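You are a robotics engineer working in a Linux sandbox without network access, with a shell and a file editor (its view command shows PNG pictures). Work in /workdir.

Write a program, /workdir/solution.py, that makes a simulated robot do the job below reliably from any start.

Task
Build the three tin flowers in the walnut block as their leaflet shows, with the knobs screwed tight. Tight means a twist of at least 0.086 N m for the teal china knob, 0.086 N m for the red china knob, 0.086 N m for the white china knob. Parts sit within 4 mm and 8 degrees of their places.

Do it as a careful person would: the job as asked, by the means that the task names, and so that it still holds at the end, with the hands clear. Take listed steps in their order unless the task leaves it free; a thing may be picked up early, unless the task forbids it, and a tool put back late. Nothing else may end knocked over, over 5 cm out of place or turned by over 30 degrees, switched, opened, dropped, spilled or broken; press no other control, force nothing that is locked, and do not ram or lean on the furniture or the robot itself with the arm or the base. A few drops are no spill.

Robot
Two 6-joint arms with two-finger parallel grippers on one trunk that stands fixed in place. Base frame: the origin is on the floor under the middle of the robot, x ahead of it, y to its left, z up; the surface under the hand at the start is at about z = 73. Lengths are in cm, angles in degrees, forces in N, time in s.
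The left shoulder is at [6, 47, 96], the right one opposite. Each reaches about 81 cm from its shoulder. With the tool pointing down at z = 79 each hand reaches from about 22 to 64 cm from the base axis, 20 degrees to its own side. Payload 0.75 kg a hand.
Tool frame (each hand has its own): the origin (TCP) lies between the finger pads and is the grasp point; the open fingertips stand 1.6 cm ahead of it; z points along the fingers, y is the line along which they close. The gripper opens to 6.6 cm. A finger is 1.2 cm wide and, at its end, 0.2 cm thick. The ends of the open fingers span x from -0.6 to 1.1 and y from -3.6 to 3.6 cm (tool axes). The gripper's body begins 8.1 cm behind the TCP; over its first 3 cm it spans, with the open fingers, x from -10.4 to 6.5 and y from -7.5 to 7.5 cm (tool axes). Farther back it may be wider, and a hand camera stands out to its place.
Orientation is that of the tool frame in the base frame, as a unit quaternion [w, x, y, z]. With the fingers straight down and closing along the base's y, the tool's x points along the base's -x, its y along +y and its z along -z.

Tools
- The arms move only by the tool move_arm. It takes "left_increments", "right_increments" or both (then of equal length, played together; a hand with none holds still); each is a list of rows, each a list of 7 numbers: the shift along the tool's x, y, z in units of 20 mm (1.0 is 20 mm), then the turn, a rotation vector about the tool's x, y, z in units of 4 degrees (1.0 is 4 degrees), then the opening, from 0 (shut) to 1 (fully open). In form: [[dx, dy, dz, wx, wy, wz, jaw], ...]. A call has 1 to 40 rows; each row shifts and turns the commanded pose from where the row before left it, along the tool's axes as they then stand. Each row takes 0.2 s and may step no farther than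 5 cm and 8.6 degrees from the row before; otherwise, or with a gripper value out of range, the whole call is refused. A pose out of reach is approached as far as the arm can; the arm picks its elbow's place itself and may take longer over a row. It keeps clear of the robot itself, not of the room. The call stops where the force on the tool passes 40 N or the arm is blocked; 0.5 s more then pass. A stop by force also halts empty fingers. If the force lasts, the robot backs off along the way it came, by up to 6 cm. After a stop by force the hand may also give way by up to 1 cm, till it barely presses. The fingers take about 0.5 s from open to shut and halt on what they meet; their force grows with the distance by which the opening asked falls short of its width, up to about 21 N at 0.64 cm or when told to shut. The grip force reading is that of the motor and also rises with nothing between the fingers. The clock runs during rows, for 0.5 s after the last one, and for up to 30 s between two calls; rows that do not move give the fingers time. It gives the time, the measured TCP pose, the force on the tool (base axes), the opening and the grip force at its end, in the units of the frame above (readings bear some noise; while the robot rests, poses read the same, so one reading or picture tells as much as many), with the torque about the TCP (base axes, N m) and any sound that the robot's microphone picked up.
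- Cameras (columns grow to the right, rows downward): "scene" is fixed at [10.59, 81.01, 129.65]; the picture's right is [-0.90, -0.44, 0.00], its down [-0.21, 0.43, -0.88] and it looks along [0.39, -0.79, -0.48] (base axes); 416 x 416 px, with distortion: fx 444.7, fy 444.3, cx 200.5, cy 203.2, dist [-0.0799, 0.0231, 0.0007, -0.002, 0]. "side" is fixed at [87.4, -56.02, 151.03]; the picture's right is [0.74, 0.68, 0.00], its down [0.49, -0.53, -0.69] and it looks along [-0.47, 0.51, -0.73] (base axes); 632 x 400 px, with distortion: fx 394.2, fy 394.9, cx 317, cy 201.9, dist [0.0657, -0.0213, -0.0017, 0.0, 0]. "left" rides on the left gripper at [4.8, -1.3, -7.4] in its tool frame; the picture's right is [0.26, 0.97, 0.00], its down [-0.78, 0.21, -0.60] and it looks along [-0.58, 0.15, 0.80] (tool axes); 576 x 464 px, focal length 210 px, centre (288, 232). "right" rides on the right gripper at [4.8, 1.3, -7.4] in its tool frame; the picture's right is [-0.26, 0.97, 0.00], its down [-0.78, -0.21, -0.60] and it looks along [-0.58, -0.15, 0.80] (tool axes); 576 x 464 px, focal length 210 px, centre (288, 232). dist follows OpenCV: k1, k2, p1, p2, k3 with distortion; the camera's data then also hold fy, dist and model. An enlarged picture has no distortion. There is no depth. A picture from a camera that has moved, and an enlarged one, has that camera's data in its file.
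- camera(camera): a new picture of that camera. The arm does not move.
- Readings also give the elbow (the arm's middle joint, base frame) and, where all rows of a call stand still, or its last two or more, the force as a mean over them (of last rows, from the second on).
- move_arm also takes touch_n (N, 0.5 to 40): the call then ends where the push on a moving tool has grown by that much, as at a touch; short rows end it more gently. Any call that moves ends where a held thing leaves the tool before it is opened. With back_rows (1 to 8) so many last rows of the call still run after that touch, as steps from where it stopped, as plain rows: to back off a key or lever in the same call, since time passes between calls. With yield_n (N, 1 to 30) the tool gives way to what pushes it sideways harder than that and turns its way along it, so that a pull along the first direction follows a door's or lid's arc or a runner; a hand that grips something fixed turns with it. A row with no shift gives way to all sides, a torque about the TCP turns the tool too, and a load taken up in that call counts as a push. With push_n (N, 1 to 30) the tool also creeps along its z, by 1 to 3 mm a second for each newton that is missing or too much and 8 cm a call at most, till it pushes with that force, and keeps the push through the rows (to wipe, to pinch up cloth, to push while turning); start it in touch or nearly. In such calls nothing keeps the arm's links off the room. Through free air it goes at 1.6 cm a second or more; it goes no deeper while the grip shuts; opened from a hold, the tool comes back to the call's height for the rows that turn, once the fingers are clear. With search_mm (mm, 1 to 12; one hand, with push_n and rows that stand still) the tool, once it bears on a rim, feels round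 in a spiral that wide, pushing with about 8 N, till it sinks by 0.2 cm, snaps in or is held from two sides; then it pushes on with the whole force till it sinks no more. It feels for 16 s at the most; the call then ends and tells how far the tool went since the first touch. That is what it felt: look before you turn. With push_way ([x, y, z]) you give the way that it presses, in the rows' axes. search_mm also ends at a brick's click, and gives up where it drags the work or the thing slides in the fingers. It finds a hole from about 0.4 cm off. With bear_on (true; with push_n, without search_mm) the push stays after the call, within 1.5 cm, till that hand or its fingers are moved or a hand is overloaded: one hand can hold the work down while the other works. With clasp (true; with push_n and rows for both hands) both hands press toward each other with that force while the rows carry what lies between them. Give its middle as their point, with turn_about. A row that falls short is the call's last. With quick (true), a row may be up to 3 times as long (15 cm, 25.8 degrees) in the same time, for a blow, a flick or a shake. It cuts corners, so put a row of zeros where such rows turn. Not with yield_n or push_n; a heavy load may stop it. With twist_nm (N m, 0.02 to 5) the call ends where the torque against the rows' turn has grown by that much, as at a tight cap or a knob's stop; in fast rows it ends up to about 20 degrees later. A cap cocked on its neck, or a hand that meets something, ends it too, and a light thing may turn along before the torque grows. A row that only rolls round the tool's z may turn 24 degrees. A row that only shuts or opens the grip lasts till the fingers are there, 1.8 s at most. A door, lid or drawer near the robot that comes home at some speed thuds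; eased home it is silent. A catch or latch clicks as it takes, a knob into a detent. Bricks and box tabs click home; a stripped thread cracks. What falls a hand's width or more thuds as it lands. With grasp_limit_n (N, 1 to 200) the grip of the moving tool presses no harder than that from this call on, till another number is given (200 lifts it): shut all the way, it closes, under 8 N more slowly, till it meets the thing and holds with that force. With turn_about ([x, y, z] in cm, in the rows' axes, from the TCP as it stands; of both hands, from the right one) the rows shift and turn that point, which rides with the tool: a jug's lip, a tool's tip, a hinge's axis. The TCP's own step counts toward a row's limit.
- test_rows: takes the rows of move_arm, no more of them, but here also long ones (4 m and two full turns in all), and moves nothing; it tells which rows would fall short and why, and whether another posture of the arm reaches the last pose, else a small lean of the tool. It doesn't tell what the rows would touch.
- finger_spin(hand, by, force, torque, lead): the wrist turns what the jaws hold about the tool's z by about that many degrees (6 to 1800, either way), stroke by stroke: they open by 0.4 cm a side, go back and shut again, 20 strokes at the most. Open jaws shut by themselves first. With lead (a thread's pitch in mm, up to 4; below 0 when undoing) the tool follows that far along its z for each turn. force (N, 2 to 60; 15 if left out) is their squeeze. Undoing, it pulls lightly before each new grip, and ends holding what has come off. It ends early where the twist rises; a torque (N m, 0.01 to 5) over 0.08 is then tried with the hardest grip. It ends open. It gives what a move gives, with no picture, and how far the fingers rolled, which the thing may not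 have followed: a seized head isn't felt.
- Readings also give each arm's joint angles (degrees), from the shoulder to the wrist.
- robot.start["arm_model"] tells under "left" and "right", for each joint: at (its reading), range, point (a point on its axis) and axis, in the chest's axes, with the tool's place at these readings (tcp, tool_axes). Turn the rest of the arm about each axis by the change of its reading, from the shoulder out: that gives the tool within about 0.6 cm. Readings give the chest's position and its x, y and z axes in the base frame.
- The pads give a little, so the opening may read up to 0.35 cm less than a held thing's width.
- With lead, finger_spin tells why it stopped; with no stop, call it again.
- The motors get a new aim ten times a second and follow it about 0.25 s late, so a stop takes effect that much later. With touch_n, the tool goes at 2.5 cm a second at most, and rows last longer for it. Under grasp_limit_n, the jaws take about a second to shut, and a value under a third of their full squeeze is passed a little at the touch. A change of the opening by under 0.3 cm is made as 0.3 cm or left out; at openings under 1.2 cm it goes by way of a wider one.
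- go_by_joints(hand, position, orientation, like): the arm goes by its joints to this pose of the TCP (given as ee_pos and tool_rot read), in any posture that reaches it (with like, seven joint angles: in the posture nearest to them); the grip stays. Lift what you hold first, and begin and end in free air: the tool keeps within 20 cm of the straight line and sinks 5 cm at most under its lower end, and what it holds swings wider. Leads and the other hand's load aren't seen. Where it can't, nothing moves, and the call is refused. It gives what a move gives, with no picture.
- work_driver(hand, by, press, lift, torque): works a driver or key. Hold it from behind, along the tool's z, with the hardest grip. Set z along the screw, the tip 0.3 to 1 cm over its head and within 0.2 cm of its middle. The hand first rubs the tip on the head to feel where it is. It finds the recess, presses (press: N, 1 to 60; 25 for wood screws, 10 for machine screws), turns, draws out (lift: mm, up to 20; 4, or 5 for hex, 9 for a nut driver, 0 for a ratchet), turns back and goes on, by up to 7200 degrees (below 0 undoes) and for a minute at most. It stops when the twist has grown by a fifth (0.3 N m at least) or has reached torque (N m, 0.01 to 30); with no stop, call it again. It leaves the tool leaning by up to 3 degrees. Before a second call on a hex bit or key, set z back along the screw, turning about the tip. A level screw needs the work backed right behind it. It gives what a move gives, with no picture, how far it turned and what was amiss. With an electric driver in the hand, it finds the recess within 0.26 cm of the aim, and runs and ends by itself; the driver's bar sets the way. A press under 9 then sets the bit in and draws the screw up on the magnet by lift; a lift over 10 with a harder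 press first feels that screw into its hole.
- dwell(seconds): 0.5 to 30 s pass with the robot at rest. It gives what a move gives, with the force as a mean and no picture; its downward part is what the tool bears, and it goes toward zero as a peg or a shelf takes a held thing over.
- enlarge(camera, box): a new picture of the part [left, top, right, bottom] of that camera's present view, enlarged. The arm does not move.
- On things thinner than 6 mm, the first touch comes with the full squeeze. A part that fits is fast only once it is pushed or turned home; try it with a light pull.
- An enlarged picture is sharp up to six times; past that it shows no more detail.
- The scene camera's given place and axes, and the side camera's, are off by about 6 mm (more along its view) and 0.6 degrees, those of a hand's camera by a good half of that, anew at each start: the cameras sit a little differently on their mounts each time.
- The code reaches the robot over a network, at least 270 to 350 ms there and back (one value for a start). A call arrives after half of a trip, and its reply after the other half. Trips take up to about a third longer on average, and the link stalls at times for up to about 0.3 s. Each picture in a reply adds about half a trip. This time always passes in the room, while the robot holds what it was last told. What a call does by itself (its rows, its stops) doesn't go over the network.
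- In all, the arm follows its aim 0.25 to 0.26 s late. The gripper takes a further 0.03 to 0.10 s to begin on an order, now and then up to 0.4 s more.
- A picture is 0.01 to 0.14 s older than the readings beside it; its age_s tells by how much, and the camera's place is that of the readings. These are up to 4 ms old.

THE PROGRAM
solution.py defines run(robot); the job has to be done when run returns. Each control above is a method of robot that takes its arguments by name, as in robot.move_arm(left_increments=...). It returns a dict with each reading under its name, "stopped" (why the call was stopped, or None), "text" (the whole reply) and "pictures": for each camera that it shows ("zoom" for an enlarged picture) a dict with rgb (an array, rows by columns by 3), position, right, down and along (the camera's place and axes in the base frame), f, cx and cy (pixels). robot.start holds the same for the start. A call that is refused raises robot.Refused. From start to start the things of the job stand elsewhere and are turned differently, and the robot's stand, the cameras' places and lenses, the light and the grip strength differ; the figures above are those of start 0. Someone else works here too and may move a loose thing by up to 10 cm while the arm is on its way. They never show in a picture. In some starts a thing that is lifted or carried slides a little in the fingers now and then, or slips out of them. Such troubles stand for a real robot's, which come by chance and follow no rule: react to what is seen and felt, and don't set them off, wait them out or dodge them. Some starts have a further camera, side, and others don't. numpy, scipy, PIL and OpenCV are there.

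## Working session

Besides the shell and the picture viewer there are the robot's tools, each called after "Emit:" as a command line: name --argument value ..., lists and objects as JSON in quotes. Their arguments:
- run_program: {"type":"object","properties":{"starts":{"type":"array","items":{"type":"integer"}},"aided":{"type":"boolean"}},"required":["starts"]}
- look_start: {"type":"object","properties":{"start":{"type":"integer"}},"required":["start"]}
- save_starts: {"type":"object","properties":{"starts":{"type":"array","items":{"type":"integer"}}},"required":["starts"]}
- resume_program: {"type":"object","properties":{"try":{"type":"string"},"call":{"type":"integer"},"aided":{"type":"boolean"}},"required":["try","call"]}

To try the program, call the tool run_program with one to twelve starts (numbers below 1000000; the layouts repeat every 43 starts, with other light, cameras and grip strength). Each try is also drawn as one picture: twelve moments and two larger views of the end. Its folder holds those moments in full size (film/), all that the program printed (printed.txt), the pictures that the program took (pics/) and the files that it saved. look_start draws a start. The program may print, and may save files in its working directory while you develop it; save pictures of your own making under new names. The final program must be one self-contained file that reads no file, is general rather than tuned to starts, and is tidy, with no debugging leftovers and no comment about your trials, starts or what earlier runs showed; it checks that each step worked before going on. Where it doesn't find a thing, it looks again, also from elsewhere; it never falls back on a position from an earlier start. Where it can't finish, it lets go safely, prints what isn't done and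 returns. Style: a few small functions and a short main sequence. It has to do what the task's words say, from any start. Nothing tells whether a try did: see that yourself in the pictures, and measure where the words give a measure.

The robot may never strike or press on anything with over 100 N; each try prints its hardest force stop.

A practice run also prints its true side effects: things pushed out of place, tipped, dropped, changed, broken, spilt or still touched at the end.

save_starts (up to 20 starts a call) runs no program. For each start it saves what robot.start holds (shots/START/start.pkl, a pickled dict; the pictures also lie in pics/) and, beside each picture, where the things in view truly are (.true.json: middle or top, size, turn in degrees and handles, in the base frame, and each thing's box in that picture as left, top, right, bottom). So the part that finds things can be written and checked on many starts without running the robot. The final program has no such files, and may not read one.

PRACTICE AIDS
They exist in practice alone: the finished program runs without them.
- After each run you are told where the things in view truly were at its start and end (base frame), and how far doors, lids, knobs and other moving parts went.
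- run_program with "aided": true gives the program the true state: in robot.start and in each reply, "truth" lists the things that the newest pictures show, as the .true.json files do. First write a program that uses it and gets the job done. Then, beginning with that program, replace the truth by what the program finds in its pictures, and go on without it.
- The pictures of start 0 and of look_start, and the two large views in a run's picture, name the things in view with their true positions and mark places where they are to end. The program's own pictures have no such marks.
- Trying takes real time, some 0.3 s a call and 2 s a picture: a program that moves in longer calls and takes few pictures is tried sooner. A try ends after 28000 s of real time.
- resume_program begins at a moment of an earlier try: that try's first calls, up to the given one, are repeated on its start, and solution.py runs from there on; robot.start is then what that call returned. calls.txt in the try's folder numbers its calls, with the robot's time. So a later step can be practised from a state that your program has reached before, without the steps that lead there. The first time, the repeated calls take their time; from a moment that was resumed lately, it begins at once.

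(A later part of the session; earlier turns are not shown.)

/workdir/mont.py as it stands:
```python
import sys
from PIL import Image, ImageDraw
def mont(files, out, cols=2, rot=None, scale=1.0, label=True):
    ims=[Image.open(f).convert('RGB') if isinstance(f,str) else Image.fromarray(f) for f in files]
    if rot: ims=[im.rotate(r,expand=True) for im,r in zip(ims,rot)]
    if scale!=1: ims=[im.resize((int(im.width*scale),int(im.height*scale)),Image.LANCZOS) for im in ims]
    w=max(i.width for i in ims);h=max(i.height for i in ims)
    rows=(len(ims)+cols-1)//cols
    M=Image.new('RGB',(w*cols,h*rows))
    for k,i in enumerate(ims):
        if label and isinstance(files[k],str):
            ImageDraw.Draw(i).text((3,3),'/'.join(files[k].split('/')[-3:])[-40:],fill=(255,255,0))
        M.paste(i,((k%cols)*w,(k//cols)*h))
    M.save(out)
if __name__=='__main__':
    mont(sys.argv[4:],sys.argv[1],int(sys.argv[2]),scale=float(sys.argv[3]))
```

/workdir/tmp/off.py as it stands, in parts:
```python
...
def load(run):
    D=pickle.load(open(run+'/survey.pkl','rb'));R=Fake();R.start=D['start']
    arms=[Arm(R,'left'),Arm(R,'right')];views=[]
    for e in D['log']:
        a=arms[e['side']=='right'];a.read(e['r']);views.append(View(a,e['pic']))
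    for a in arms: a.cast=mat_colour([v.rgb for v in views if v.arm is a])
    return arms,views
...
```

```bash
cd /workdir && cat src/k_skills.py exp/dbg.py exp/m1.py; cat tmp/jl.py tmp/dry.py
```

```text
# ---------------------------------------------------------------- measuring at close range

def refit(part, pose, views, spread, axes=None, others=(), least=0.4):
    """Fit a part near where it should be, and with more slack if it does not show well there."""
    best = fit(part.shape, pose, views, spread, axes, others)
    if best[1] < 0.65:
        wider = fit(part.shape, pose, views, np.multiply(spread, 3), axes, others)[0]
        best = max(best, fit(part.shape, wider, views, spread, axes, others), key=lambda result: result[1])
    note("   refit", part.name, best[1], off(pose, best[0]), views=views, fits=[(part.shape, best[0])])
    if best[1] < least:
        raise Trouble(f"the {part.name} is not where it should be")
    return best[0]


def measure_load(arm, view, spread, others=()):
    """Correct the pose of the held part in the hand."""
    held = refit(arm.part, arm.pose @ arm.load, [view], spread, arm.pose @ frame(PAD), others)
    arm.load = inverse(arm.pose) @ held


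def measure_block(job, view, slack, others=()):
    spread = [slack, slack, 0.01, 0.01, 0.01, 5 * slack]
    others = [*job.solids(job.block), *others]
    job.update(job.block, refit(job.block, job.block.pose, [view], spread, others=others, least=0.3))


def look_at(job, target, count, *but):
    """Enlarged pictures of what lies round a point, from so many different sides."""
    tools = frame(target, pointing(HEADINGS, np.array([[-10], [5], [20]]))) @ frame([[[[5.6, 0, -7]]], [[[8, 0, -10.5]]]])
    tree, views = job.obstacles(*but), []
    costs = {arm: effort(arm, [tools], 6.6, tree)[0] + np.reshape([0, 0.5], (2, 1, 1)) for arm in job.arms}
    for _ in range(count):
        arm, index = cheapest((arm, cost + arm.parked) for arm, cost in costs.items())
        travel(job, arm, tools[index], 6.6)
        views.append(zoom(arm, target + AROUND, 1.5))
        for cost in costs.values():
            cost += 5 * np.clip(1 - np.abs(wrap(HEADINGS - HEADINGS[index[2]])) / 100, 0, 1)
    return views


# ---------------------------------------------------------------- taking up and setting down

def close_on(arm, tool, thickness):
    """From a little way back, bring the open fingers to a pose and shut them on something this thick."""
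    arm.line(backed(tool, 1.5))
    arm.line(tool, 1)
    arm.settle(tool, PAD)
    note("   at", apply(arm.pose, PAD) - apply(tool, PAD))
    arm.grip(0)
    arm.grip(0)
    note("   width", arm.width)
    if not -0.6 < arm.width - thickness < 0.3:
        raise Trouble("the fingers did not close on the part as they should")


def let_go(arm, opening):
    """Open the fingers and draw them back."""
    arm.part = None
    arm.grip(opening)
    arm.line(within_reach(arm, backed(arm.pose, 4)))


def pick(job, arm, part, index):
    """Take a loose part up with one of its grasps."""
    grasps, openings, _ = grasps_of(part.shape)
    opening, tool = openings[index[0], 0, 0], part.pose @ grasps[index]
    note("pick", part.name, arm.side, part.pose[:3, 3], "tilt", tilt_of(part.pose), "lean", LEANS[index[1]], "az", HEADINGS[index[2]])
    travel(job, arm, backed(off_ground(tool, opening), 4), opening)
    views, others = [zoom(arm, apply(part.pose, part.shape.corners), 1.2)], job.near(part.pose[:3, 3], part) + job.fixtures[:1]
    pose, share = fit_lying(part.shape, part.pose, views, others, 0.25)
    note("   seen", share, off(part.pose, pose), views=views, fits=[(part.shape, pose)])
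    if share < 0.45:
        raise Trouble(f"the {part.name} is not where it was")
    part.pose = pose
    tools = pose @ SPINS @ grasps[index]
    tool = off_ground(max(tools, key=lambda other: np.sum(other[:3, :3] * tool[:3, :3])), opening)
    close_on(arm, tool, HOLDS[part.shape][index[0]][1])
    arm.part, arm.load, arm.opening = part, inverse(arm.pose) @ pose, opening
    arm.line(shifted(arm.pose, UP * 3), 1)
    measure_load(arm, zoom(arm, apply(arm.pose @ arm.load, part.shape.corners), 0.8), [0.15, 0.1, 0.1, 1.5, 2, 5])


def free_spot(job, part, arms):
    """A spot with room around it, handy for these arms."""
    spots = GROUND[::3, ::3].reshape(-1, 3)
    spots = spots[(room(spots, [(MAT_RIM, frame())]) > 4) & (np.abs(spots[:, 0]) < 14) & (np.abs(spots[:, 1]) < 46)]
    space = room(spots, job.solids(part) + job.fixtures + job.reserved)
    costs = (7.5 - space).clip(0) ** 2 / 3 + 0.03 * length(spots - part.pose[:3, 3])
    for arm in arms:
        costs += (np.abs(length((spots - apply(arm.base, arm.shoulder))[:, :2]) - 43) - 7).clip(0) ** 2 / 60
    return spots[costs.argmin()] + UP * floor(spots[costs.argmin()])


def set_down(job, arm, spot):
    """Put the held part down at a spot: upright if the arm can, else so that it will be easier to take up."""
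    part, poses = arm.part, resting(arm.part.shape, arm.load, spot)
    tools = off_ground(poses @ inverse(arm.load), arm.opening)
    outward = poses[..., :3, 2] @ unit((spot - apply(arm.base, arm.shoulder)) * [1, 1, 0])
    costs = handling(arm, tools, arm.opening, job.obstacles()) + untidiness(part.shape, LEANS[:, None]) + 2 * outward
    turning = np.abs(arm.solve(tools)[..., 5] - arm.joints[5]) / 400
    index = cheapest([(arm, costs + turning)])[1]
    note("set down", part.name, spot, LEANS[index[0]], costs[index])
    travel(job, arm, shifted(tools[index], UP * 2))
    arm.line(shifted(tools[index], UP * -0.1), 0.5, free=False)
    part.pose = arm.pose @ arm.load
    part.pose = frame([*part.pose[:2, 3], poses[index][2, 3] - 0.05], poses[index][:3, :3])
    let_go(arm, arm.opening)
    return LEANS[index[0]] == 0


def picking(job, part):
    """For each arm, the cost of taking a part up with each of its grasps."""
    grasps, openings, costs = grasps_of(part.shape)
    tools, tree = off_ground(part.pose @ grasps, openings), job.obstacles(part)
    return {arm: handling(arm, tools, openings, tree) + costs for arm in job.arms}


def staging(job, part, arm, spot):
    """For each grasp, the cost of setting a part down at a spot."""
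    grasps, openings, _ = grasps_of(part.shape)
    costs = handling(arm, off_ground(frame(spot) @ grasps, openings), openings, job.obstacles(part)).min(2, keepdims=True)
    return np.min([np.roll(costs, round(tilt / 7.5), 1) + untidiness(part.shape, tilt) for tilt in LEANS], 0)


def shift_part(job, part, options):
    """Move a part by the cheapest of these options: an arm and a spot, with the cost of each grasp."""
    (arm, spot), index = cheapest(options)
    pick(job, arm, part, index)
    if not set_down(job, arm, spot):
        survey(job)


# ---------------------------------------------------------------- bringing the block within reach

FINGERTIP = np.array([0.27, 0, 1.67])
# Tool poses in the block's frame, with the fingertips at the mouths of two neighbouring holes.
PINCHES = frame(grid([-3.6, 3.6], [0], [3.8]), pointing(np.array([[-90], [90]]), np.array([0, 10, 20, 30]))) @ frame(-FINGERTIP)


def working_place(job):
    """A place for the block, across the near side of the mat, where each stem lies straight under one of the hands."""
    x, y, _ = np.mean([apply(arm.base, arm.shoulder) for arm in job.arms], 0)
    yaw = 90 * np.sign(job.block.pose[1, 0] + 1e-9)
    return frame([max(x + 26, 5.7 - MAT_SIDES[0]), y - 3, 0], yawed(yaw))


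def in_the_way(job, place):
    """A part that lies where the block is to pass or to stand; None if there is none."""
    for part in job.parts:
        if part.pose is not None and not part.mounted:
            corners = apply(part.pose, part.shape.corners)
            if room(corners, job.reserved).min() < 1.5 or room(corners, [(BLOCK, place)]).min() < 3:
                return part


def drag_block(job, place):
    """Pinch the block by two of its holes, and slide it as far toward a place as one arm can."""
    path, tree = between(job.block.pose, place, 2, 6), job.obstacles(job.block)
    way = [backed(job.block.pose @ PINCHES, 4), job.block.pose @ PINCHES] + [pose @ PINCHES for pose in path]
    short = np.linspace(20, 0, len(path)).reshape(-1, 1, 1, 1) + np.array([1, 0.3, 0, 0])
    arm, (last, *index) = cheapest((arm, effort(arm, way, 6.6, tree)[2:] + short) for arm in job.arms)
    pinch = PINCHES[tuple(index)]
    note("drag", arm.side, last, len(path), index)
    travel(job, arm, shifted(job.block.pose @ pinch, UP * 4), 6.6)
    measure_block(job, zoom(arm, [apply(job.block.pose @ pinch, FINGERTIP)], 7), 0.3)
    tool = job.block.pose @ pinch
    arm.line(shifted(tool, UP * 0.8))
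    arm.settle(shifted(tool, UP * 0.8), FINGERTIP)
    arm.line(shifted(tool, UP * -0.6), 0.3, free=False)
    arm.grip(0)
    note("   width", arm.width)
    if arm.width < 5:
        raise Trouble("the fingertips missed the block's holes")
    arm.follow(arm.solve(shifted(between(job.block.pose, path[last], 0.8, 2) @ pinch, UP * -0.5)), free=False)
    reached = arm.pose @ inverse(pinch)
    job.update(job.block, frame(reached[:3, 3] * [1, 1, 0], yawed(heading_of(reached[:3, 0]))))
    arm.grip(6.6)
    arm.line(within_reach(arm, shifted(arm.pose, UP * 7)))
    measure_block(job, snap(arm), 0.4)


def bring_block(job):
    place = working_place(job)
    for _ in range(20):
        if length(apply(job.block.pose, BLOCK.corners) - apply(place, BLOCK.corners)).max() < 2.2:
            job.reserved = []
            return
        job.reserved = [(BLOCK, pose) for pose in (job.block.pose, *between(job.block.pose, place, 3, 10))]
        part = in_the_way(job, place)
        if part is None:
            drag_block(job, place)
            continue
        spots = {arm: free_spot(job, part, [arm]) for arm in job.arms}
        shift_part(job, part, [((arm, spots[arm]), costs + staging(job, part, arm, spots[arm]))
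                               for arm, costs in picking(job, part).items()])
    raise Trouble("the block does not get to its place")


# ---------------------------------------------------------------- mounting a part

def by_symmetry(shape, costs):
    """The least of the costs of all grasps that hold a part alike."""
    return np.tile(costs.reshape(*costs.shape[:2], symmetry(shape), -1).min(2), symmetry(shape))


def take_handiest(job, part):
    """Of the like parts that lie about, let this one be the easiest to take up; gives the costs of taking it."""
    alike = [other for other in job.parts if (other.shape, other.paint) == (part.shape, part.paint)
             and other.pose is not None and not other.mounted]
    if not alike:
        raise Trouble(f"the {part.name} is not in sight")
    picks = {other: picking(job, other) for other in alike}
    best = min(alike, key=lambda other: min(costs.min() for costs in picks[other].values()))
    part.pose, best.pose = best.pose, part.pose
    return picks[best]


def fetch(job, part):
    """Get a part into a hand that can mount it, by way of a free spot where it must change hands or be stood up."""
    grasps, openings, unwilling = grasps_of(part.shape)
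    for _ in range(5):
        picks, tree = take_handiest(job, part), job.obstacles(part)
        mounts = {arm: by_symmetry(part.shape, mounting(arm, part, part.goal @ grasps, openings, tree).min(0)) for arm in job.arms}
        options = [((arm, None), picks[arm] + mounts[arm]) for arm in job.arms]
        note("fetch", part.name, [(arm.side, picks[arm].min(), mounts[arm].min(), costs.min()) for (arm, _), costs in options])
        if min(costs.min() for _, costs in options) > 5:
            for arm in job.arms:
                for taker in job.arms:
                    if np.isfinite(picks[arm].min() + mounts[taker].min()):
                        spot = free_spot(job, part, [arm, taker])
                        onward = handling(taker, off_ground(frame(spot) @ grasps, openings), openings, tree) + unwilling
                        onward = (onward + mounts[taker]).min()
                        options.append(((arm, spot), picks[arm] + staging(job, part, arm, spot) + onward + 2))
        (arm, spot), index = cheapest(options)
        if spot is None:
            pick(job, arm, part, index)
            return arm
        shift_part(job, part, options)
    raise Trouble(f"the {part.name} cannot be brought into a good grasp")


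def choose_seat(job, arm):
    """Of the turns at which the held part sits right, the handiest: its seat so turned, and the height of letting go."""
    part = arm.part
    spins = SPINS if part.shape in ROUND else SPINS[::len(SPINS) // part.shape.fold]
    tools = part.goal @ spins @ inverse(arm.load)
    costs = mounting(arm, part, tools, arm.opening, job.obstacles())
    level, spin = cheapest([(arm, costs + np.abs(arm.solve(tools)[:, 5] - arm.joints[5]) / 600)])[1]
    note("   seat", costs[level, spin], "release", release_heights(part)[level], "heading", heading_of(-tools[spin, :3, 0]))
    return part.seat @ spins[spin], release_heights(part)[level]


def line_up(job, arm):
    """With the held part standing off its base, measure where both truly are."""
    part, held = arm.part, arm.pose @ arm.load
    view = zoom(arm, np.r_[apply(held, part.shape.corners), apply(part.goal, [[0, 0, 0], [0, 0, part.entry]])], 1.2)
    measure_load(arm, view, [0.1, 0.05, 0.05, 1, 1.5, 3])
    load = [(part.shape, arm.pose @ arm.load)]
    if part.base is job.block:
        measure_block(job, view, 0.15, load)
    else:
        stem, others = part.base, job.solids(part.base) + load
        others = [solid for solid in others if room(stem.pose[:3, 3], [solid]) < 8]
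        job.update(stem, refit(stem, stem.pose, [view], [0.05, 0.05, 0.01, 1, 1, 0.01], shifted(stem.pose, UP), others, 0.3))


def engage(job, arm, seat):
    """Bring the held part over its base and press it on lightly; True if it went on."""
    part, foot = arm.part, arm.load[:3, 3]
    tool = part.base.pose @ seat @ frame(UP * part.entry) @ inverse(arm.load)
    arm.line(shifted(tool, UP * 1.5))
    arm.line(shifted(tool, UP * 0.5))
    arm.settle(shifted(tool, UP * 0.5), foot)
    above = apply(arm.pose, foot) - apply(tool, foot)
    arm.line(shifted(tool, UP * -0.8), 0.3, free=False)
    sunk = (apply(tool, foot) - apply(arm.pose, foot))[2]
    note("   engage", above, apply(arm.pose, foot) - apply(tool, foot), arm.reply[arm.side + "_force"], arm.width)
    return sunk > min(0.45, part.entry * 0.55)


def mount(job, arm):
    """Lead the held part into its hole or over its stem, down to its seat, and let go."""
    part = arm.part
    seat, height = choose_seat(job, arm)
    for _ in range(4):
        travel(job, arm, stand_off(part.base.pose @ seat @ frame(UP * part.entry) @ inverse(arm.load)))
        line_up(job, arm)
        if engage(job, arm, seat):
            break
        arm.line(shifted(arm.pose, UP * 2))
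    else:
        raise Trouble(f"the {part.name} does not go on")
    tool = part.base.pose @ seat @ frame(UP * (height - 0.1)) @ inverse(arm.load)
    arm.line(tool, 0.6, free=False)
    note("   home", apply(arm.pose, arm.load[:3, 3]) - apply(tool, arm.load[:3, 3]), arm.reply[arm.side + "_force"], arm.width)
    part.pose, part.mounted = part.goal, True
    let_go(arm, arm.opening)


def misfit(part):
    """How far a mounted part is from its seat, and by what angle it is turned from it."""
    error = inverse(part.goal) @ part.pose
    free = part.shape in ROUND
    return length(error[:3, 3]), 0 if free else wrap(heading_of(error[:3, 0]), 360 / part.shape.fold)


def inspect(job, part, views):
    """Measure how a mounted part sits."""
    others = job.near(part.pose[:3, 3], part)
    if part.base is job.block:
        job.update(part, refit(part, part.pose, views, [0.05, 0.05, 0.2, 1, 1, 0.01], shifted(part.pose, UP), others))
    else:
        spins = SPINS[:1] if part.shape.fold < 10 else SPINS[:2]
        fits = [fit(part.shape, part.pose @ spin, views, [0.07, 0.07, 0.15, 1, 1, 7], others=others) for spin in spins]
        part.pose = refit(part, max(fits, key=lambda result: result[1])[0], views, [0.05, 0.05, 0.1, 1, 1, 3], others=others)
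    note("   sits", misfit(part))


def add_part(job, part):
    arm = fetch(job, part)
    mount(job, arm)
    try:
        inspect(job, part, [zoom(arm, apply(part.pose, part.shape.corners), 1.2)])
    except Trouble:
        part.mounted = False
        inspect(job, part, look_at(job, apply(part.pose, part.shape.middle), 2))
        part.mounted = True


# ---------------------------------------------------------------- main sequence

def recover(job):
    """Set down whatever is still held, and free the hands."""
    for arm in job.arms:
        if not arm.parked and job.fixtures:
            if arm.part and arm.width > 0.2:
                arm.line(within_reach(arm, shifted(arm.pose, UP * 3)))
                set_down(job, arm, free_spot(job, arm.part, [arm]))
            else:
                let_go(arm, min(arm.width + 1.2, 6.6))


def persist(job, step, *arguments):
    """Do a step; after any trouble free the hands, look over the table again and try once more."""
    for attempt in range(5):
        try:
            if attempt:
                recover(job)
                survey(job)
            return step(job, *arguments)
        except Trouble as trouble:
            print("Trouble:", trouble)
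    raise Trouble("too many tries")

import pickle,time,os
np.set_printoptions(precision=2,suppress=True,linewidth=200,legacy='1.25')
DBG=dict(n=0,calls=0,job=None)
def off(a,b):
    D=inverse(a)@b;return f'd{b[:3,3]-a[:3,3]} r{turn_of(D[:3,:3]).round(1)}'
def fmt(x):
    if isinstance(x,(float,np.floating)): return f'{x:.2f}'
    if isinstance(x,(list,tuple)): return '('+' '.join(map(fmt,x))+')'
    return str(x)
def note(*a,views=(),fits=()):
    tag=''
    for v in views:
        im=np.clip(v.rgb*1.15,0,255).astype('u1')
        for shape,pose in fits:
            for x,y in v.project(apply(pose,shape.edges(apply(inverse(pose),v.pose[:3,3]))[0])):
                if abs(x)+abs(y)<9999: cv2.circle(im,(int(x*16),int(y*16)),14,(255,0,255),-1,cv2.LINE_AA,4)
        DBG['n']+=1;tag+=f" #{DBG['n']}";cv2.putText(im,f"{DBG['n']} "+' '.join(map(fmt,a[:3])).strip()[:40],(5,20),0,.6,(255,255,0),2);cv2.imwrite(f"v{DBG['n']:03d}.jpg",im[...,::-1])
        pickle.dump(dict(v=dumpv(v),fits=[(NAMES[s],p) for s,p in fits],pose=v.pose,tool=v.tool),open(f"v{DBG['n']:03d}.pkl",'wb'))
    print(f"[{DBG['calls']}]",*map(fmt,a),tag,flush=True)
NAMES={v:k for k,v in list(globals().items()) if isinstance(v,Shape)}
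def dumpv(v): return dict({k:x for k,x in v.__dict__.items() if k in('joints','width','focal','centre','size','in_tool')},side=v.arm.side,png=cv2.imencode('.jpg',v.rgb,[1,97])[1])
class Counting:
    def __init__(s,r): s.r=r;s.start=r.start;s.Refused=r.Refused
    def __getattr__(s,n):
        def f(**k):
            DBG['calls']+=1;return getattr(s.r,n)(**k)
        return f
class Pk(pickle.Pickler):
    def persistent_id(s,o):
        if isinstance(o,Shape): return NAMES.get(o)
        if isinstance(o,Counting): return 'robot'
        if isinstance(o,type) and o.__name__ in('Job','Part','Arm','View'): return o.__name__
    def reducer_override(s,o):
        if isinstance(o,(Job,Part,Arm,View)):
            d={k:x for k,x in o.__dict__.items() if k not in('paints','reply')}
            if isinstance(o,View): d={k:x for k,x in d.items() if k not in('rgb','fingers')}
            return object.__new__,(type(o),),d
        return NotImplemented
def checkpoint(job,tag=''):
    Pk(open(f"job{DBG['calls']:04d}.pkl",'wb')).dump(job);note('== checkpoint',tag,f'cpu {time.process_time():.0f}')
def restore(robot,run,call):
    class U(pickle.Unpickler):
        def persistent_load(s,n): return robot if n=='robot' else globals()[n]
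    job=U(open(f'/workdir/runs/{run}/job{call:04d}.pkl','rb')).load();DBG['calls']=call
    if robot:
        for a in job.arms: a.read(robot.start)
    return job
_survey=survey
def survey(job):
    _survey(job)
    note('survey: block',job.block.pose[:3,3],heading_of(job.block.pose[:3,0]),'missing',[p.name for p in job.parts if p.pose is None],'tilted',[(p.name,round(float(tilt_of(p.pose)))) for p in job.parts if p.pose is not None and tilt_of(p.pose)>5])
def run(robot):
    job=Job(Counting(robot))
    try:
        persist(job,survey);checkpoint(job,'survey')
        persist(job,bring_block);checkpoint(job,'block')
        for part in job.parts:
            persist(job,add_part,part);checkpoint(job,part.name)
    except Trouble as t: print('Not done',t)
    park(job,job.arms);checkpoint(job,'end')
from dat import *
import off as _o
G=_o.__dict__
exec(open('/workdir/exp/dbg.py').read(),G);globals().update({k:v for k,v in G.items() if not k.startswith('__')})
np.set_printoptions(precision=1,suppress=True,linewidth=220,floatmode='fixed',sign=' ')
def cps(run): return {l.split('checkpoint ')[1].split(' cpu')[0]:int(l[1:l.index(']')]) for f in('printed.txt','log.txt') if os.path.exists(f'/workdir/runs/{run}/{f}') for l in open(f'/workdir/runs/{run}/{f}') if '== checkpoint' in l}
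def jobat(run,name): return restore(None,run,cps(run)[name])
def vload(job,run,n):
    D=pickle.load(open(f'/workdir/runs/{run}/v{n:03d}.pkl','rb'));d=D['v'];v=View.__new__(View);v.__dict__.update(d);v.rgb=cv2.imdecode(d['png'],1);v.arm=job.arms[d['side']=='right'];v.place();return v,[(G[s],p) for s,p in D['fits']]
import os
from dat import *
import off
G=off.__dict__
exec(open('/workdir/exp/dbg.py').read().replace("def off(","def off_("),G);G['off']=lambda a,b:''
def mkjob(st):
    f=f'/workdir/tmp/cache/job{st}.pkl'
    arms,W,C,D,T=data(f'022_start{st}')
    job=Job.__new__(Job);job.arms=arms;job.block=Part('block',BLOCK,'walnut');job.parts,job.fixtures,job.reserved,job.surveys=list_parts(job.block),[],[],1
    for a in arms: a.parked=True;a.part=a.load=None;a.joints=joints_at(a,*PARKED);a.reply={a.side+'_force':0}
    if os.path.exists(f): LF,ps=pickle.load(open(f,'rb'))
    else:
        LF=find_leaflet(W);job.fixtures=[(FIXTURES,frame()),(LEAFLET,LF)];find_block(job,W);find_racked(job,W,job.parts[:3]);find_loose(job,W+C,job.parts,True)
        ps=[p.pose for p in(job.block,*job.parts)];pickle.dump((LF,ps),open(f,'wb'))
    job.fixtures=[(FIXTURES,frame()),(LEAFLET,LF)]
    for p,P in zip((job.block,*job.parts),ps): p.pose=P
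    return job
def follow(self,path,free=True):
    global worst
    s=self.slack(np.array(path)).min()
    if s<-5: print('      !slack',s)
    self.joints=np.array(path[-1])
def grip(self,o):
    self.jaw=o/6.6;self.width=o if o else WIDTH[0]
WIDTH=[5.9]
Arm.follow=follow;Arm.grip=grip
_close=close_on
def close(arm,tool,t): WIDTH[0]=t-.1;_close(arm,tool,t);WIDTH[0]=5.9
_route=route
def route2(arm,goal,opening,tree):
    p=_route(arm,goal,opening,tree);g=clearance(arm,p,opening,tree)
    if g.min()<min(g[0],g[-1],.8)-.3: print('      !route gap',g.min(),g[0],g[-1])
    return p
def quiet(*a,**k):
    if a[0] in('fetch','pick','drag','set down','   seat') and (V or a[0] in('drag','set down')): print(' ',*map(G['fmt'],a))
    if a[0]=='   seat': COST.append(f'{a[1]:.1f}'+(f'^{a[3]:.1f}' if a[3] else ''))
V=os.environ.get('V');COST=[]
G.update(close_on=close,route=route2,zoom=lambda *a:None,snap=lambda a:None,refit=lambda p,pose,*a,**k:pose,fit_lying=lambda s,p,*a:(p,1),inspect=lambda *a:0,survey=lambda j:0,note=quiet)
for st in sys.argv[1:]:
    job=mkjob(st);t=time.process_time();COST.clear();print('==',st,[p.name for p in job.parts if p.pose is None],[(p.name,round(tilt_of(p.pose))) for p in job.parts if p.pose is not None and tilt_of(p.pose)>5])
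    try:
        bring_block(job)
        for p in job.parts: add_part(job,p)
    except Trouble as e: print('TROUBLE',e)
    print(*COST,f'{time.process_time()-t:.0f}s',flush=True)
```

```bash
cd /workdir && cat exp/knob.py exp/knob2.py; ls runs | tail -40; cat tmp/dat.py tmp/off.py; df -h . | tail -1
```

```text
def run(robot):
    arms,mat=restore(robot,'015_start3');L,R=arms;B=MORE['B'];P=B@frame([7.2,0,1.6]);stem=SHORT_STEM
    for a in arms: a.lose_aim()
    arm=R;K=frame([47.36,-22.80,MAT_Z],yawed(13));Rr=pointing(60)
    arm.jaw=4/6.6;g=frame(K[:3,3]+UP*2.3,Rr);go(arm,shifted(g,UP*4))
    v=zoom(arm,apply(K,KNOB.skin),.8);K,q=fit(KNOB,K,[v],[.3,.3,.02,.5,.5,12]);g=frame(K[:3,3]+UP*2.3,Rr)
    def err(t): print(t,arm.pose[:3,3]-g[:3,3],arm.joints-arm.solve(g))
    arm.line(shifted(g,UP*1.5));err('a');arm.line(g);err('b')
    for i in range(3): arm.settle(g,[0,0,1],tries=1);err('c')
    arm.grip(0);err('shut');rel=inverse(arm.pose)@K;print(q,rel[:3,3]);Rr=pointing(120)
    g=frame(apply(P,[0,0,7.8])+UP*2.3,Rr);go(arm,shifted(g,UP*3.5-Rr[:,0]*2.5))
    v=keep('stand',zoom(arm,np.r_[apply(arm.pose@rel,KNOB.skin),apply(P,[[0,0,7.8],[0,0,6]])],.8))
    Q,q=fit(KNOB,arm.pose@rel,[v],[.1,.05,.05,1,1.5,3],arm.pose@frame([0,0,1]));rel=inverse(arm.pose)@Q;foot=rel[:3,3]
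    P,q2=fit(stem,P,[v],[.05,.05,.01,1,1,1],shifted(P,UP),[(KNOB,Q),(PINION,P@frame([0,0,5.6])),(TIN,P@frame([0,0,5.4]))]);print(q,q2,foot)
    tip=apply(P,[0,0,7.8]);g=frame(tip-Rr@foot,Rr);arm.line(shifted(g,UP*1.5));arm.line(shifted(g,UP*.5));arm.settle(shifted(g,UP*.5),foot)
    def show(t): state(arm,t);print('   foot',apply(arm.pose,foot)-tip,'lag',arm.aim[5]-arm.joints[5],flush=True)
    show('above');arm.line(shifted(g,UP*-.7),step=.3,free=False);show('in');arm.line(shifted(g,UP*-1.0),step=.3,free=False);show('in2')
    arm.grip(3.3);keep('in',zoom(arm,[tip],2.5));g=frame([*tip[:2],arm.pose[2,3]-.1],Rr);arm.line(g);arm.settle(g);err('centred');save(arms,mat,B=B,P=P)
    a0=arm.aim.copy();roll=np.eye(6)[5]
    for i in range(14):
        arm.grip(0);out=[]
        for k in(1,2,3):
            arm.send([a0+roll*(20*k-d) for d in(13,6,0,0)]);out.append((float(round(arm.aim[5]-arm.joints[5],2)),arm.reply['right_torque'][2]))
        print(i,out,arm.width,arm.pose[:3,3]-g[:3,3],[l for l in arm.reply['text'].split('\n') if not l.startswith(('left','right','chest','t:'))],flush=True)
        if out[-1][0]>4: break
        arm.grip(3.3);arm.send([a0])
    arm.grip(3.3);keep('turned',zoom(arm,[tip],2.5));arm.line(shifted(arm.pose,UP*6));keep('end',zoom(arm,[tip],3.5))
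def run(robot):
    arms,mat=restore(robot,'020_start3');L,R=arms;B=MORE['B'];P=MORE['P'];arm=R;tip=apply(P,[0,0,7.8]);roll=np.eye(6)[5];a0=arm.aim.copy()
    O=frame(tip+[12,14,5],pointing(-130,50));q=L.solve(O);print(q);L.follow(L.sweep(L.joints,q))
    def look(n):
        v=keep(n,zoom(L,[tip],2.5));Q,q=max((fit(KNOB,P@frame([0,0,z],yawed(a)),[v],[.05,.05,.2,.5,.5,8],None,fingers_at(arm.pose,arm.width)) for z in(6.9,7.3) for a in(0,18)),key=lambda r:r[1]);return 'knob z %.2f q %.2f'%(apply(inverse(P),Q[:3,3])[2],q)
    print(look('start'));g=arm.pose
    for i in range(40):
        arm.grip(0);arm.send([a0+roll*a for a in(8,16,24,32,40,48,56,60,60,60)]);lag=arm.aim[5]-arm.joints[5]
        print(i,'lag %.2f'%lag,arm.reply['right_torque'][2],arm.width,arm.pose[:3,3]-g[:3,3],[l for l in arm.reply['text'].split('\n') if not l.startswith(('left','right','chest','t:'))],look(f's{i}') if i%5==4 else '',flush=True)
        if lag>2: break
        arm.grip(3.3);arm.send([a0])
    print(look('end'));save(arms,mat,B=B,P=P,a0=a0)
009_start3
010_start0
010_start1
010_start12
010_start2
010_start20
010_start22
010_start3
010_start4
010_start5
010_start7
010_start8
010_start9
011_start3
012_start3
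013_start3
014_start3
015_start3
016_start3
017_start3
018_start3
019_start3
020_start3
021_start3
022_start0
022_start1
022_start12
022_start15
022_start20
022_start4
022_start6
022_start7
022_start8
022_start9
023_start0
023_start1
023_start12
023_start3
024_start12
025_start12
from off import *
SH={'walnut block':BLOCK,'middle stem':MIDDLE_STEM,'tall stem':TALL_STEM,'short stem':SHORT_STEM,'leaf sleeve':SLEEVE,'short green spindle':SHORT_SPINDLE,'long green spindle':LONG_SPINDLE,'copper tart tin':TIN,'silver tart tin':TIN,'brass tart tin':TIN,'dark pinion':PINION,'teal china knob':KNOB}
NM={v:k for k,v in dict(block=BLOCK,sleeve=SLEEVE,shortsp=SHORT_SPINDLE,longsp=LONG_SPINDLE,tin=TIN,pinion=PINION,knob=KNOB,stem1=SHORT_STEM,stem2=MIDDLE_STEM,stem3=TALL_STEM).items()}
def mtruth(s):
    T=json.load(open(f'/workdir/shots/{s%43}/pics/000_scene.true.json'))['things'];t=[t for t in T if t['name']=='tall stem'][0]
    G=frame([12,24.5,0])@inverse(frame([*t['centre'][:2],MAT_LEVEL],yawed(t['yaw']+90)))
    for t in T: t['c']=apply(G,t['centre']);t['y']=t['yaw']+heading_of(G[:3,0])
    return T
def data(run):
    D=pickle.load(open(f'/workdir/runs/{run}/data.pkl','rb'));arms=[]
    for d in D['arms']: a=Arm.__new__(Arm);a.__dict__.update(d);arms.append(a)
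    def mk(d):
        v=View.__new__(View);v.__dict__.update(d);v.rgb=cv2.imdecode(d['png'],1);v.arm=arms[d['side']=='right'];del v.png;v.place();return v
    return arms,[mk(d) for d in D['wide']],[mk(d) for d in D['close']],D,mtruth(int(run.split('start')[1]))
def draw(v,items,text='',gain=1.2):
    im=np.clip(v.rgb*float(gain),0,255).astype('u1')
    for shape,pose,col in items:
        p=v.project(apply(pose,shape.edges(apply(inverse(pose),v.pose[:3,3]))[0]))
        for x,y in p: cv2.circle(im,(int(round(x*16)),int(round(y*16))),16,col,-1,cv2.LINE_AA,4)
    cv2.putText(im,text,(5,20),0,.7,(255,255,0),2);return im
import sys,glob,pickle,json,time; sys.path.insert(0,'/workdir')
from mont import mont
for f in sorted(glob.glob('/workdir/src/[a-y]_*.py')): exec(compile(open(f).read(),f,'exec'))
np.set_printoptions(precision=2,suppress=True,linewidth=220,floatmode='fixed',sign=' ')
class Fake: pass
def load(run):
    D=pickle.load(open(run+'/survey.pkl','rb'));R=Fake();R.start=D['start']
    arms=[Arm(R,'left'),Arm(R,'right')];views=[]
    for e in D['log']:
        a=arms[e['side']=='right'];a.read(e['r']);views.append(View(a,e['pic']))
    for a in arms: a.cast=mat_colour([v.rgb for v in views if v.arm is a])
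    return arms,views
def truth(run):
    s=int(run.split('start')[1])%43
    return json.load(open(f'/workdir/shots/{s}/pics/000_scene.true.json'))['things']
def outline(im,mask,col=(255,0,0)):
    cs,_=cv2.findContours(mask.astype('u1'),cv2.RETR_LIST,cv2.CHAIN_APPROX_NONE);cv2.drawContours(im,cs,-1,col,1);return im
/dev/vda        252G  4.0G   78G   5% /
```

```bash
cd /workdir && tail -n 75 runs/023_start3/printed.txt | cut -c1-200; ls runs/023_start3 | grep -v '^v' 
```

```text
[597]    home [-0.03 -0.07  0.09] (-2.70 -2.90 -2.40) 1.44 
[600]    refit short flower's pinion 0.85 d[ 0.   -0.01  0.02] r[ 0.1  0.  -0. ]  #71
[600]    sits (0.07 -0.07) 
[600] == checkpoint short flower's pinion cpu 83 
[600] fetch middle flower's pinion ((left inf 1.58 inf) (right 1.64 1.74 3.57)) 
[600] pick middle flower's pinion right [ -5.49 -36.16   0.05] tilt 0.02 lean -7.50 az 300 
[602]    seen 0.81 d[ 0.02 -0.02  0.  ] r[-0.  -0.   0.1]  #72
[605]    at [ 0.   -0.04 -0.04] 
[607]    width 1.44 
[609]    refit middle flower's pinion 0.86 d[-0.01  0.06  0.04] r[ 0.1  0.2 -0.2]  #73
[609]    seat 2.25 release 0.00 heading -73.95 
[611]    refit middle flower's pinion 0.77 d[-0.08  0.07  0.  ] r[-0.   0.2 -0.1]  #74
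[611]    refit middle stem 0.78 d[ 0. -0.  0.] r[0.2 0.2 0. ]  #75
[614]    engage [-0.02 -0.03  0.61] [ 0.06 -0.04 -0.81] (-6.40 -10.30 -2.80) 1.44 
[615]    home [0.08 0.18 0.23] (8.20 14.10 3.80) 1.44 
[618]    refit middle flower's pinion 0.87 d[0.   0.01 0.03] r[-0. -0. -0.]  #76
[618]    sits (0.13 -0.30) 
[618] == checkpoint middle flower's pinion cpu 87 
[618] fetch tall flower's pinion ((left inf 1.56 inf) (right 3.56 1.36 5.52)) 
[618] pick tall flower's pinion right [ 15.43 -11.11   0.01] tilt 0.03 lean 15.00 az 330 
[620]    seen 0.82 d[ 0.06 -0.04  0.01] r[ 0. -0.  0.]  #77
[625]    at [-0.02  0.02  0.12] 
[627]    width 1.48 
[629]    refit tall flower's pinion 0.86 d[-0.06  0.03  0.06] r[0.1 0.3 0.2]  #78
[629]    seat 1.46 release 0.00 heading -14.27 
[631]    refit tall flower's pinion 0.82 d[-0.02  0.02 -0.  ] r[-0.6  0.2  3. ]  #79
[631]    refit tall stem 0.71 d[0. 0. 0.] r[0. 0. 0.]  #80
[638]    engage [-0.06 -0.08  0.26] [ 0.05  0.1  -0.52] (0.80 2.30 -0.50) 1.48 
[639]    home [0.06 0.12 0.32] (0.20 -0.10 -0.20) 1.48 
[642]    refit tall flower's pinion 0.85 d[-0.01  0.    0.01] r[ 0.  -0.1 -0.1]  #81
[642]    sits (0.09 1.14) 
[642] == checkpoint tall flower's pinion cpu 92 
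[642] fetch white knob ((left inf 2.68 inf) (right 0.00 0.00 0.00)) 
[642] pick white knob right [  3.4  -23.07   0.04] tilt 0.04 lean 0.00 az 210 
[644]    seen 0.90 d[0.02 0.03 0.  ] r[-0.   0.  -0.1]  #82
[650]    at [0.12 0.02 0.13] 
[652]    width 2.48 
[654]    refit white knob 0.82 d[ 0.12 -0.04  0.01] r[-0.   0.1  0.1]  #83
[654]    seat 0.00 release 0.00 heading -58.89 
[656]    refit white knob 0.77 d[-0.04  0.1  -0.02] r[ 0.  -0.1  0.1]  #84
[656]    refit short stem 0.83 d[ 0. -0.  0.] r[ 0.1  0.4 -0. ]  #85
[660]    engage [-0.01  0.    0.38] [-0.   -0.01 -0.44] (-0.40 1.10 2.30) 2.48 
[661]    home [-0.01 -0.02  0.07] (-0.90 -1.30 -2.80) 2.48 
[664]    refit white knob 0.92 d[-0. -0. -0.] r[-0.  -0.1 -0. ]  #86
[664]    sits (0.05 0) 
[664] == checkpoint white knob cpu 94 
[664] fetch teal knob ((left inf 0.00 inf) (right 0.00 0.05 0.09)) 
[664] pick teal knob right [ -3.04 -45.52  -1.2 ] tilt 0.02 lean -7.50 az 270 
[666]    seen 0.87 d[-0.03  0.01 -0.  ] r[-0.   0.  -0.1]  #87
[669]    at [-0.01 -0.01  0.06] 
[671]    width 2.48 
[673]    refit teal knob 0.83 d[-0.07 -0.02  0.  ] r[-0.2 -0.1 -0. ]  #88
[673]    seat 0.06 release 0.00 heading -58.65 
[675]    refit teal knob 0.76 d[ 0.04  0.06 -0.02] r[ 0.1 -0.   0.1]  #89
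[675]    refit middle stem 0.81 d[-0. -0.  0.] r[-0.1 -0.   0. ]  #90
[682]    engage [0.13 0.08 0.62] [-0.07  0.09 -0.44] (-1.00 -2.10 -0.10) 2.48 
[683]    home [-0.08  0.07  0.14] (8.80 13.30 2.30) 2.48 
[686]    refit teal knob 0.94 d[-0. -0.  0.] r[ 0.  -0.  -0.1]  #91
[686]    sits (0.11 0) 
[686] == checkpoint teal knob cpu 96 
[686] fetch red knob ((left inf 0.04 inf) (right 0.00 0.00 0.00)) 
[686] pick red knob right [-13.43 -25.76  -0.01] tilt 0.04 lean 0.00 az 210 
[688]    seen 0.84 d[ 0.04  0.02 -0.  ] r[ 0.  -0.   0.2]  #92
[690]    at [ 0.04  0.   -0.08] 
[692]    width 2.48 
[694]    refit red knob 0.85 d[0.02 0.07 0.03] r[-0.1  0.   0.2]  #93
[694]    seat 0.00 release 0.00 heading 135.52 
[696]    refit red knob 0.83 d[0.01 0.04 0.02] r[-0.1  0.1  0.3]  #94
[696]    refit tall stem 0.75 d[ 0. -0.  0.] r[ 0.  -0.1 -0. ]  #95
[702]    engage [ 0.01 -0.04  0.58] [ 0.04  0.04 -0.5 ] (7.40 12.70 6.50) 2.48 
[703]    home [0.03 0.01 0.22] (4.50 6.70 3.00) 2.48 
[706]    refit red knob 0.87 d[ 0. -0. -0.] r[ 0. -0.  0.]  #96
[706]    sits (0.01 0) 
[706] == checkpoint red knob cpu 98 
[707] == checkpoint end cpu 98 
calls.txt
film
film.png
job0139.pkl
job0194.pkl
job0218.pkl
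job0241.pkl
job0262.pkl
job0290.pkl
job0450.pkl
job0472.pkl
job0494.pkl
job0511.pkl
job0536.pkl
job0557.pkl
job0575.pkl
job0600.pkl
job0618.pkl
job0642.pkl
job0664.pkl
job0686.pkl
job0706.pkl
job0707.pkl
pics
printed.txt
solution.py
```

```bash
cd /workdir && cat runs/020_start3/printed.txt | cut -c1-220; cat runs/021_start3/printed.txt | cut -c1-200; ls runs/021_start3; python3 -c "
import json
for t in json.load(open('shots/3/pics/000_scene.true.json'))['things']: print(t)" | cut -c1-330 | grep -i 'knob\|pinion'
```

```text
a [-0.03  0.05  1.6 ] [ 0.11 -1.95  0.07 -0.12  1.7   0.07]
b [0.13 0.07 0.14] [ 0.02 -0.02 -0.28 -0.09  0.12 -0.22]
c [0.   0.05 0.  ] [ 0.03 -0.06  0.1   0.06 -0.23 -0.06]
c [0.   0.05 0.  ] [ 0.03 -0.06  0.1   0.06 -0.23 -0.06]
c [0.   0.05 0.  ] [ 0.03 -0.06  0.1   0.06 -0.23 -0.06]
shut [0.05 0.   0.02] [ 0.05 -0.05  0.07 -0.23 -0.2   0.04]
0.8889844693801114 [0.03 0.05 2.32]
0.8187731139168478 0.8230717337550706 [ 0.06 -0.    2.31]
above pos [34.2  -7.02 86.34] w 2.48 grip 32.9 F [0.1, -0.6, -2.4] M [0.17, -0.25, 0.01] 
   foot [-0.05  0.    0.44] lag 0.002622168539872405
in pos [34.23 -7.03 85.52] w 2.48 grip 32.8 F [-5.9, -7.4, -2.0] M [0.34, -0.11, -0.01] 
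   foot [-0.01 -0.   -0.39] lag 0.11427843603344456
in2 pos [34.28 -6.9  85.5 ] w 2.48 grip 32.9 F [-2.2, -4.4, 3.3] M [-0.06, 0.27, -0.03] 
   foot [ 0.04  0.13 -0.41] lag 0.1825161986799344
centred [ 0.02 -0.03  0.13] [-0.08 -0.08 -0.13  0.09  0.29 -0.26]
0 [(-0.18, 0.1), (0.4, 0.01), (0.23, 0.03)] 2.48 [0.05 0.01 0.15] []
1 [(0.06, 0.01), (0.16, 0.02), (0.55, 0.07)] 2.48 [0.06 0.01 0.14] []
2 [(0.33, 0.07), (0.66, 0.08), (0.3, 0.06)] 2.48 [0.15 0.02 0.23] []
3 [(0.09, 0.0), (0.37, 0.0), (0.22, 0.01)] 2.48 [ 0.2  -0.01  0.24] []
4 [(0.04, 0.1), (0.23, 0.0), (0.24, 0.11)] 2.48 [ 0.18 -0.    0.23] []
5 [(0.44, 0.02), (0.55, 0.09), (0.26, 0.07)] 2.48 [ 0.17 -0.04  0.22] []
6 [(0.45, 0.13), (0.36, 0.06), (0.34, 0.09)] 2.48 [ 0.17 -0.    0.26] []
7 [(0.17, 0.05), (0.42, 0.13), (0.23, 0.11)] 2.48 [0.13 0.01 0.25] []
8 [(0.45, 0.11), (0.68, 0.08), (0.67, 0.07)] 2.48 [ 0.14 -0.02  0.26] []
9 [(0.47, 0.12), (0.61, 0.09), (0.67, 0.12)] 2.48 [ 0.14 -0.02  0.25] []
10 [(0.64, 0.13), (0.54, 0.11), (0.1, 0.06)] 2.48 [0.14 0.01 0.29] []
11 [(-0.14, 0.03), (0.05, 0.05), (-0.12, 0.03)] 2.48 [ 0.21 -0.03  0.32] []
12 [(0.37, 0.1), (-0.12, -0.01), (0.1, 0.0)] 2.48 [0.15 0.03 0.28] []
13 [(0.34, 0.03), (0.24, 0.11), (0.22, 0.09)] 2.48 [ 0.11 -0.01  0.31] []
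[-28.31  56.06  46.15 -51.97  90.11 105.31]
knob z 7.18 q 0.62
0 lag 0.44 0.13 2.48 [ 0.19 -0.01  0.05] [] 
1 lag 0.18 0.17 2.48 [ 0.12 -0.05  0.  ] [] 
2 lag 0.19 0.09 2.48 [ 0.14 -0.04 -0.02] [] 
3 lag 0.18 0.01 2.48 [ 0.07 -0.06  0.  ] [] 
4 lag 0.64 0.11 2.48 [ 0.12 -0.11 -0.04] [] knob z 7.11 q 0.72
5 lag 0.42 0.12 2.48 [ 0.09 -0.07  0.02] [] 
6 lag 0.77 0.12 2.44 [ 0.08 -0.03  0.03] [] 
7 lag 0.23 0.11 2.44 [ 0.08 -0.03  0.02] [] 
8 lag -0.14 0.0 2.44 [0.08 0.02 0.05] [] 
9 lag 0.22 0.13 2.44 [ 0.12 -0.02  0.02] [] knob z 7.02 q 0.74
10 lag 0.15 0.01 2.44 [ 0.04 -0.02  0.01] [] 
11 lag 0.23 0.12 2.44 [ 0.08 -0.04  0.05] [] 
12 lag 0.48 0.12 2.44 [ 0.04 -0.03  0.01] [] 
13 lag 0.27 0.13 2.44 [ 0.05 -0.03 -0.01] [] 
14 lag 0.03 0.05 2.44 [0.05 0.02 0.02] [] knob z 6.93 q 0.70
15 lag 0.13 0.09 2.44 [ 0.11 -0.04  0.  ] [] 
16 lag 0.22 0.0 2.44 [ 0.04 -0.07  0.02] [] 
17 lag 0.19 0.12 2.44 [ 0.1  -0.03  0.01] [] 
18 lag 0.15 0.09 2.44 [ 0.08 -0.06  0.  ] [] 
19 lag 0.32 0.13 2.44 [ 0.12 -0.06 -0.01] [] knob z 6.86 q 0.73
20 lag 0.09 0.05 2.44 [ 0.05 -0.02  0.06] [] 
21 lag 0.02 0.03 2.44 [ 0.1  -0.03  0.05] [] 
22 lag 0.96 0.22 2.44 [ 0.08 -0.03  0.02] [] 
23 lag 1.12 0.4 2.44 [0.04 0.08 0.04] [] 
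24 lag 1.53 0.4 2.44 [-0.02  0.03  0.03] [] knob z 6.83 q 0.56
25 lag 1.53 0.46 2.44 [-0.    0.08  0.03] [] 
26 lag 1.35 0.5 2.44 [-0.02  0.09  0.03] [] 
27 lag 1.41 0.41 2.44 [-0.02  0.09  0.  ] [] 
28 lag 1.82 0.46 2.44 [-0.03  0.06  0.05] [] 
29 lag 1.51 0.47 2.44 [-0.04  0.07  0.04] [] knob z 6.83 q 0.54
30 lag 1.79 0.47 2.44 [-0.04  0.09  0.02] [] 
31 lag 1.68 0.47 2.44 [-0.06  0.07  0.05] [] 
32 lag 1.73 0.42 2.44 [-0.05  0.1   0.05] [] 
33 lag 1.46 0.41 2.44 [-0.05  0.11  0.04] [] 
34 lag 1.55 0.38 2.44 [-0.08  0.06  0.  ] [] knob z 6.81 q 0.51
35 lag 1.00 0.35 2.44 [-0.08  0.06  0.01] [] 
36 lag 1.50 0.4 2.44 [-0.08  0.05 -0.02] [] 
37 lag 1.11 0.27 2.44 [-0.06  0.07  0.  ] [] 
38 lag 1.23 0.4 2.44 [-0.06  0.07  0.  ] [] 
39 lag 1.39 0.38 2.44 [-0.08  0.07  0.01] [] knob z 6.83 q 0.51
knob z 7.50 q 0.52
calib.pkl
calls.txt
film
film.png
pics
printed.txt
solution.py
views.pkl
{'name': 'dark pinion', 'centre': [35.9, -3.1, 74.8], 'size': [2.7, 2.7, 1.2], 'yaw': -168.0, 'tilt': 0, 'foot_top_z': [74.2, 75.4], 'box': [214, 249, 225, 255]}
{'name': 'dark pinion', 'centre': [59.4, -11.1, 74.8], 'size': [2.7, 2.7, 1.2], 'yaw': 89.0, 'tilt': 0, 'foot_top_z': [74.2, 75.4], 'box': [131, 239, 140, 245]}
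{'name': 'dark pinion', 'centre': [38.5, -36.1, 74.8], 'size': [2.7, 2.7, 1.2], 'yaw': 104.0, 'tilt': 0, 'foot_top_z': [74.2, 75.4], 'box': [209, 221, 218, 226]}
{'name': 'teal china knob', 'centre': [28.9, -10.9, 75.3], 'size': [2.6, 2.6, 2.2], 'yaw': 10.0, 'tilt': 0, 'foot_top_z': [74.2, 76.4], 'box': [242, 238, 251, 247]}
```

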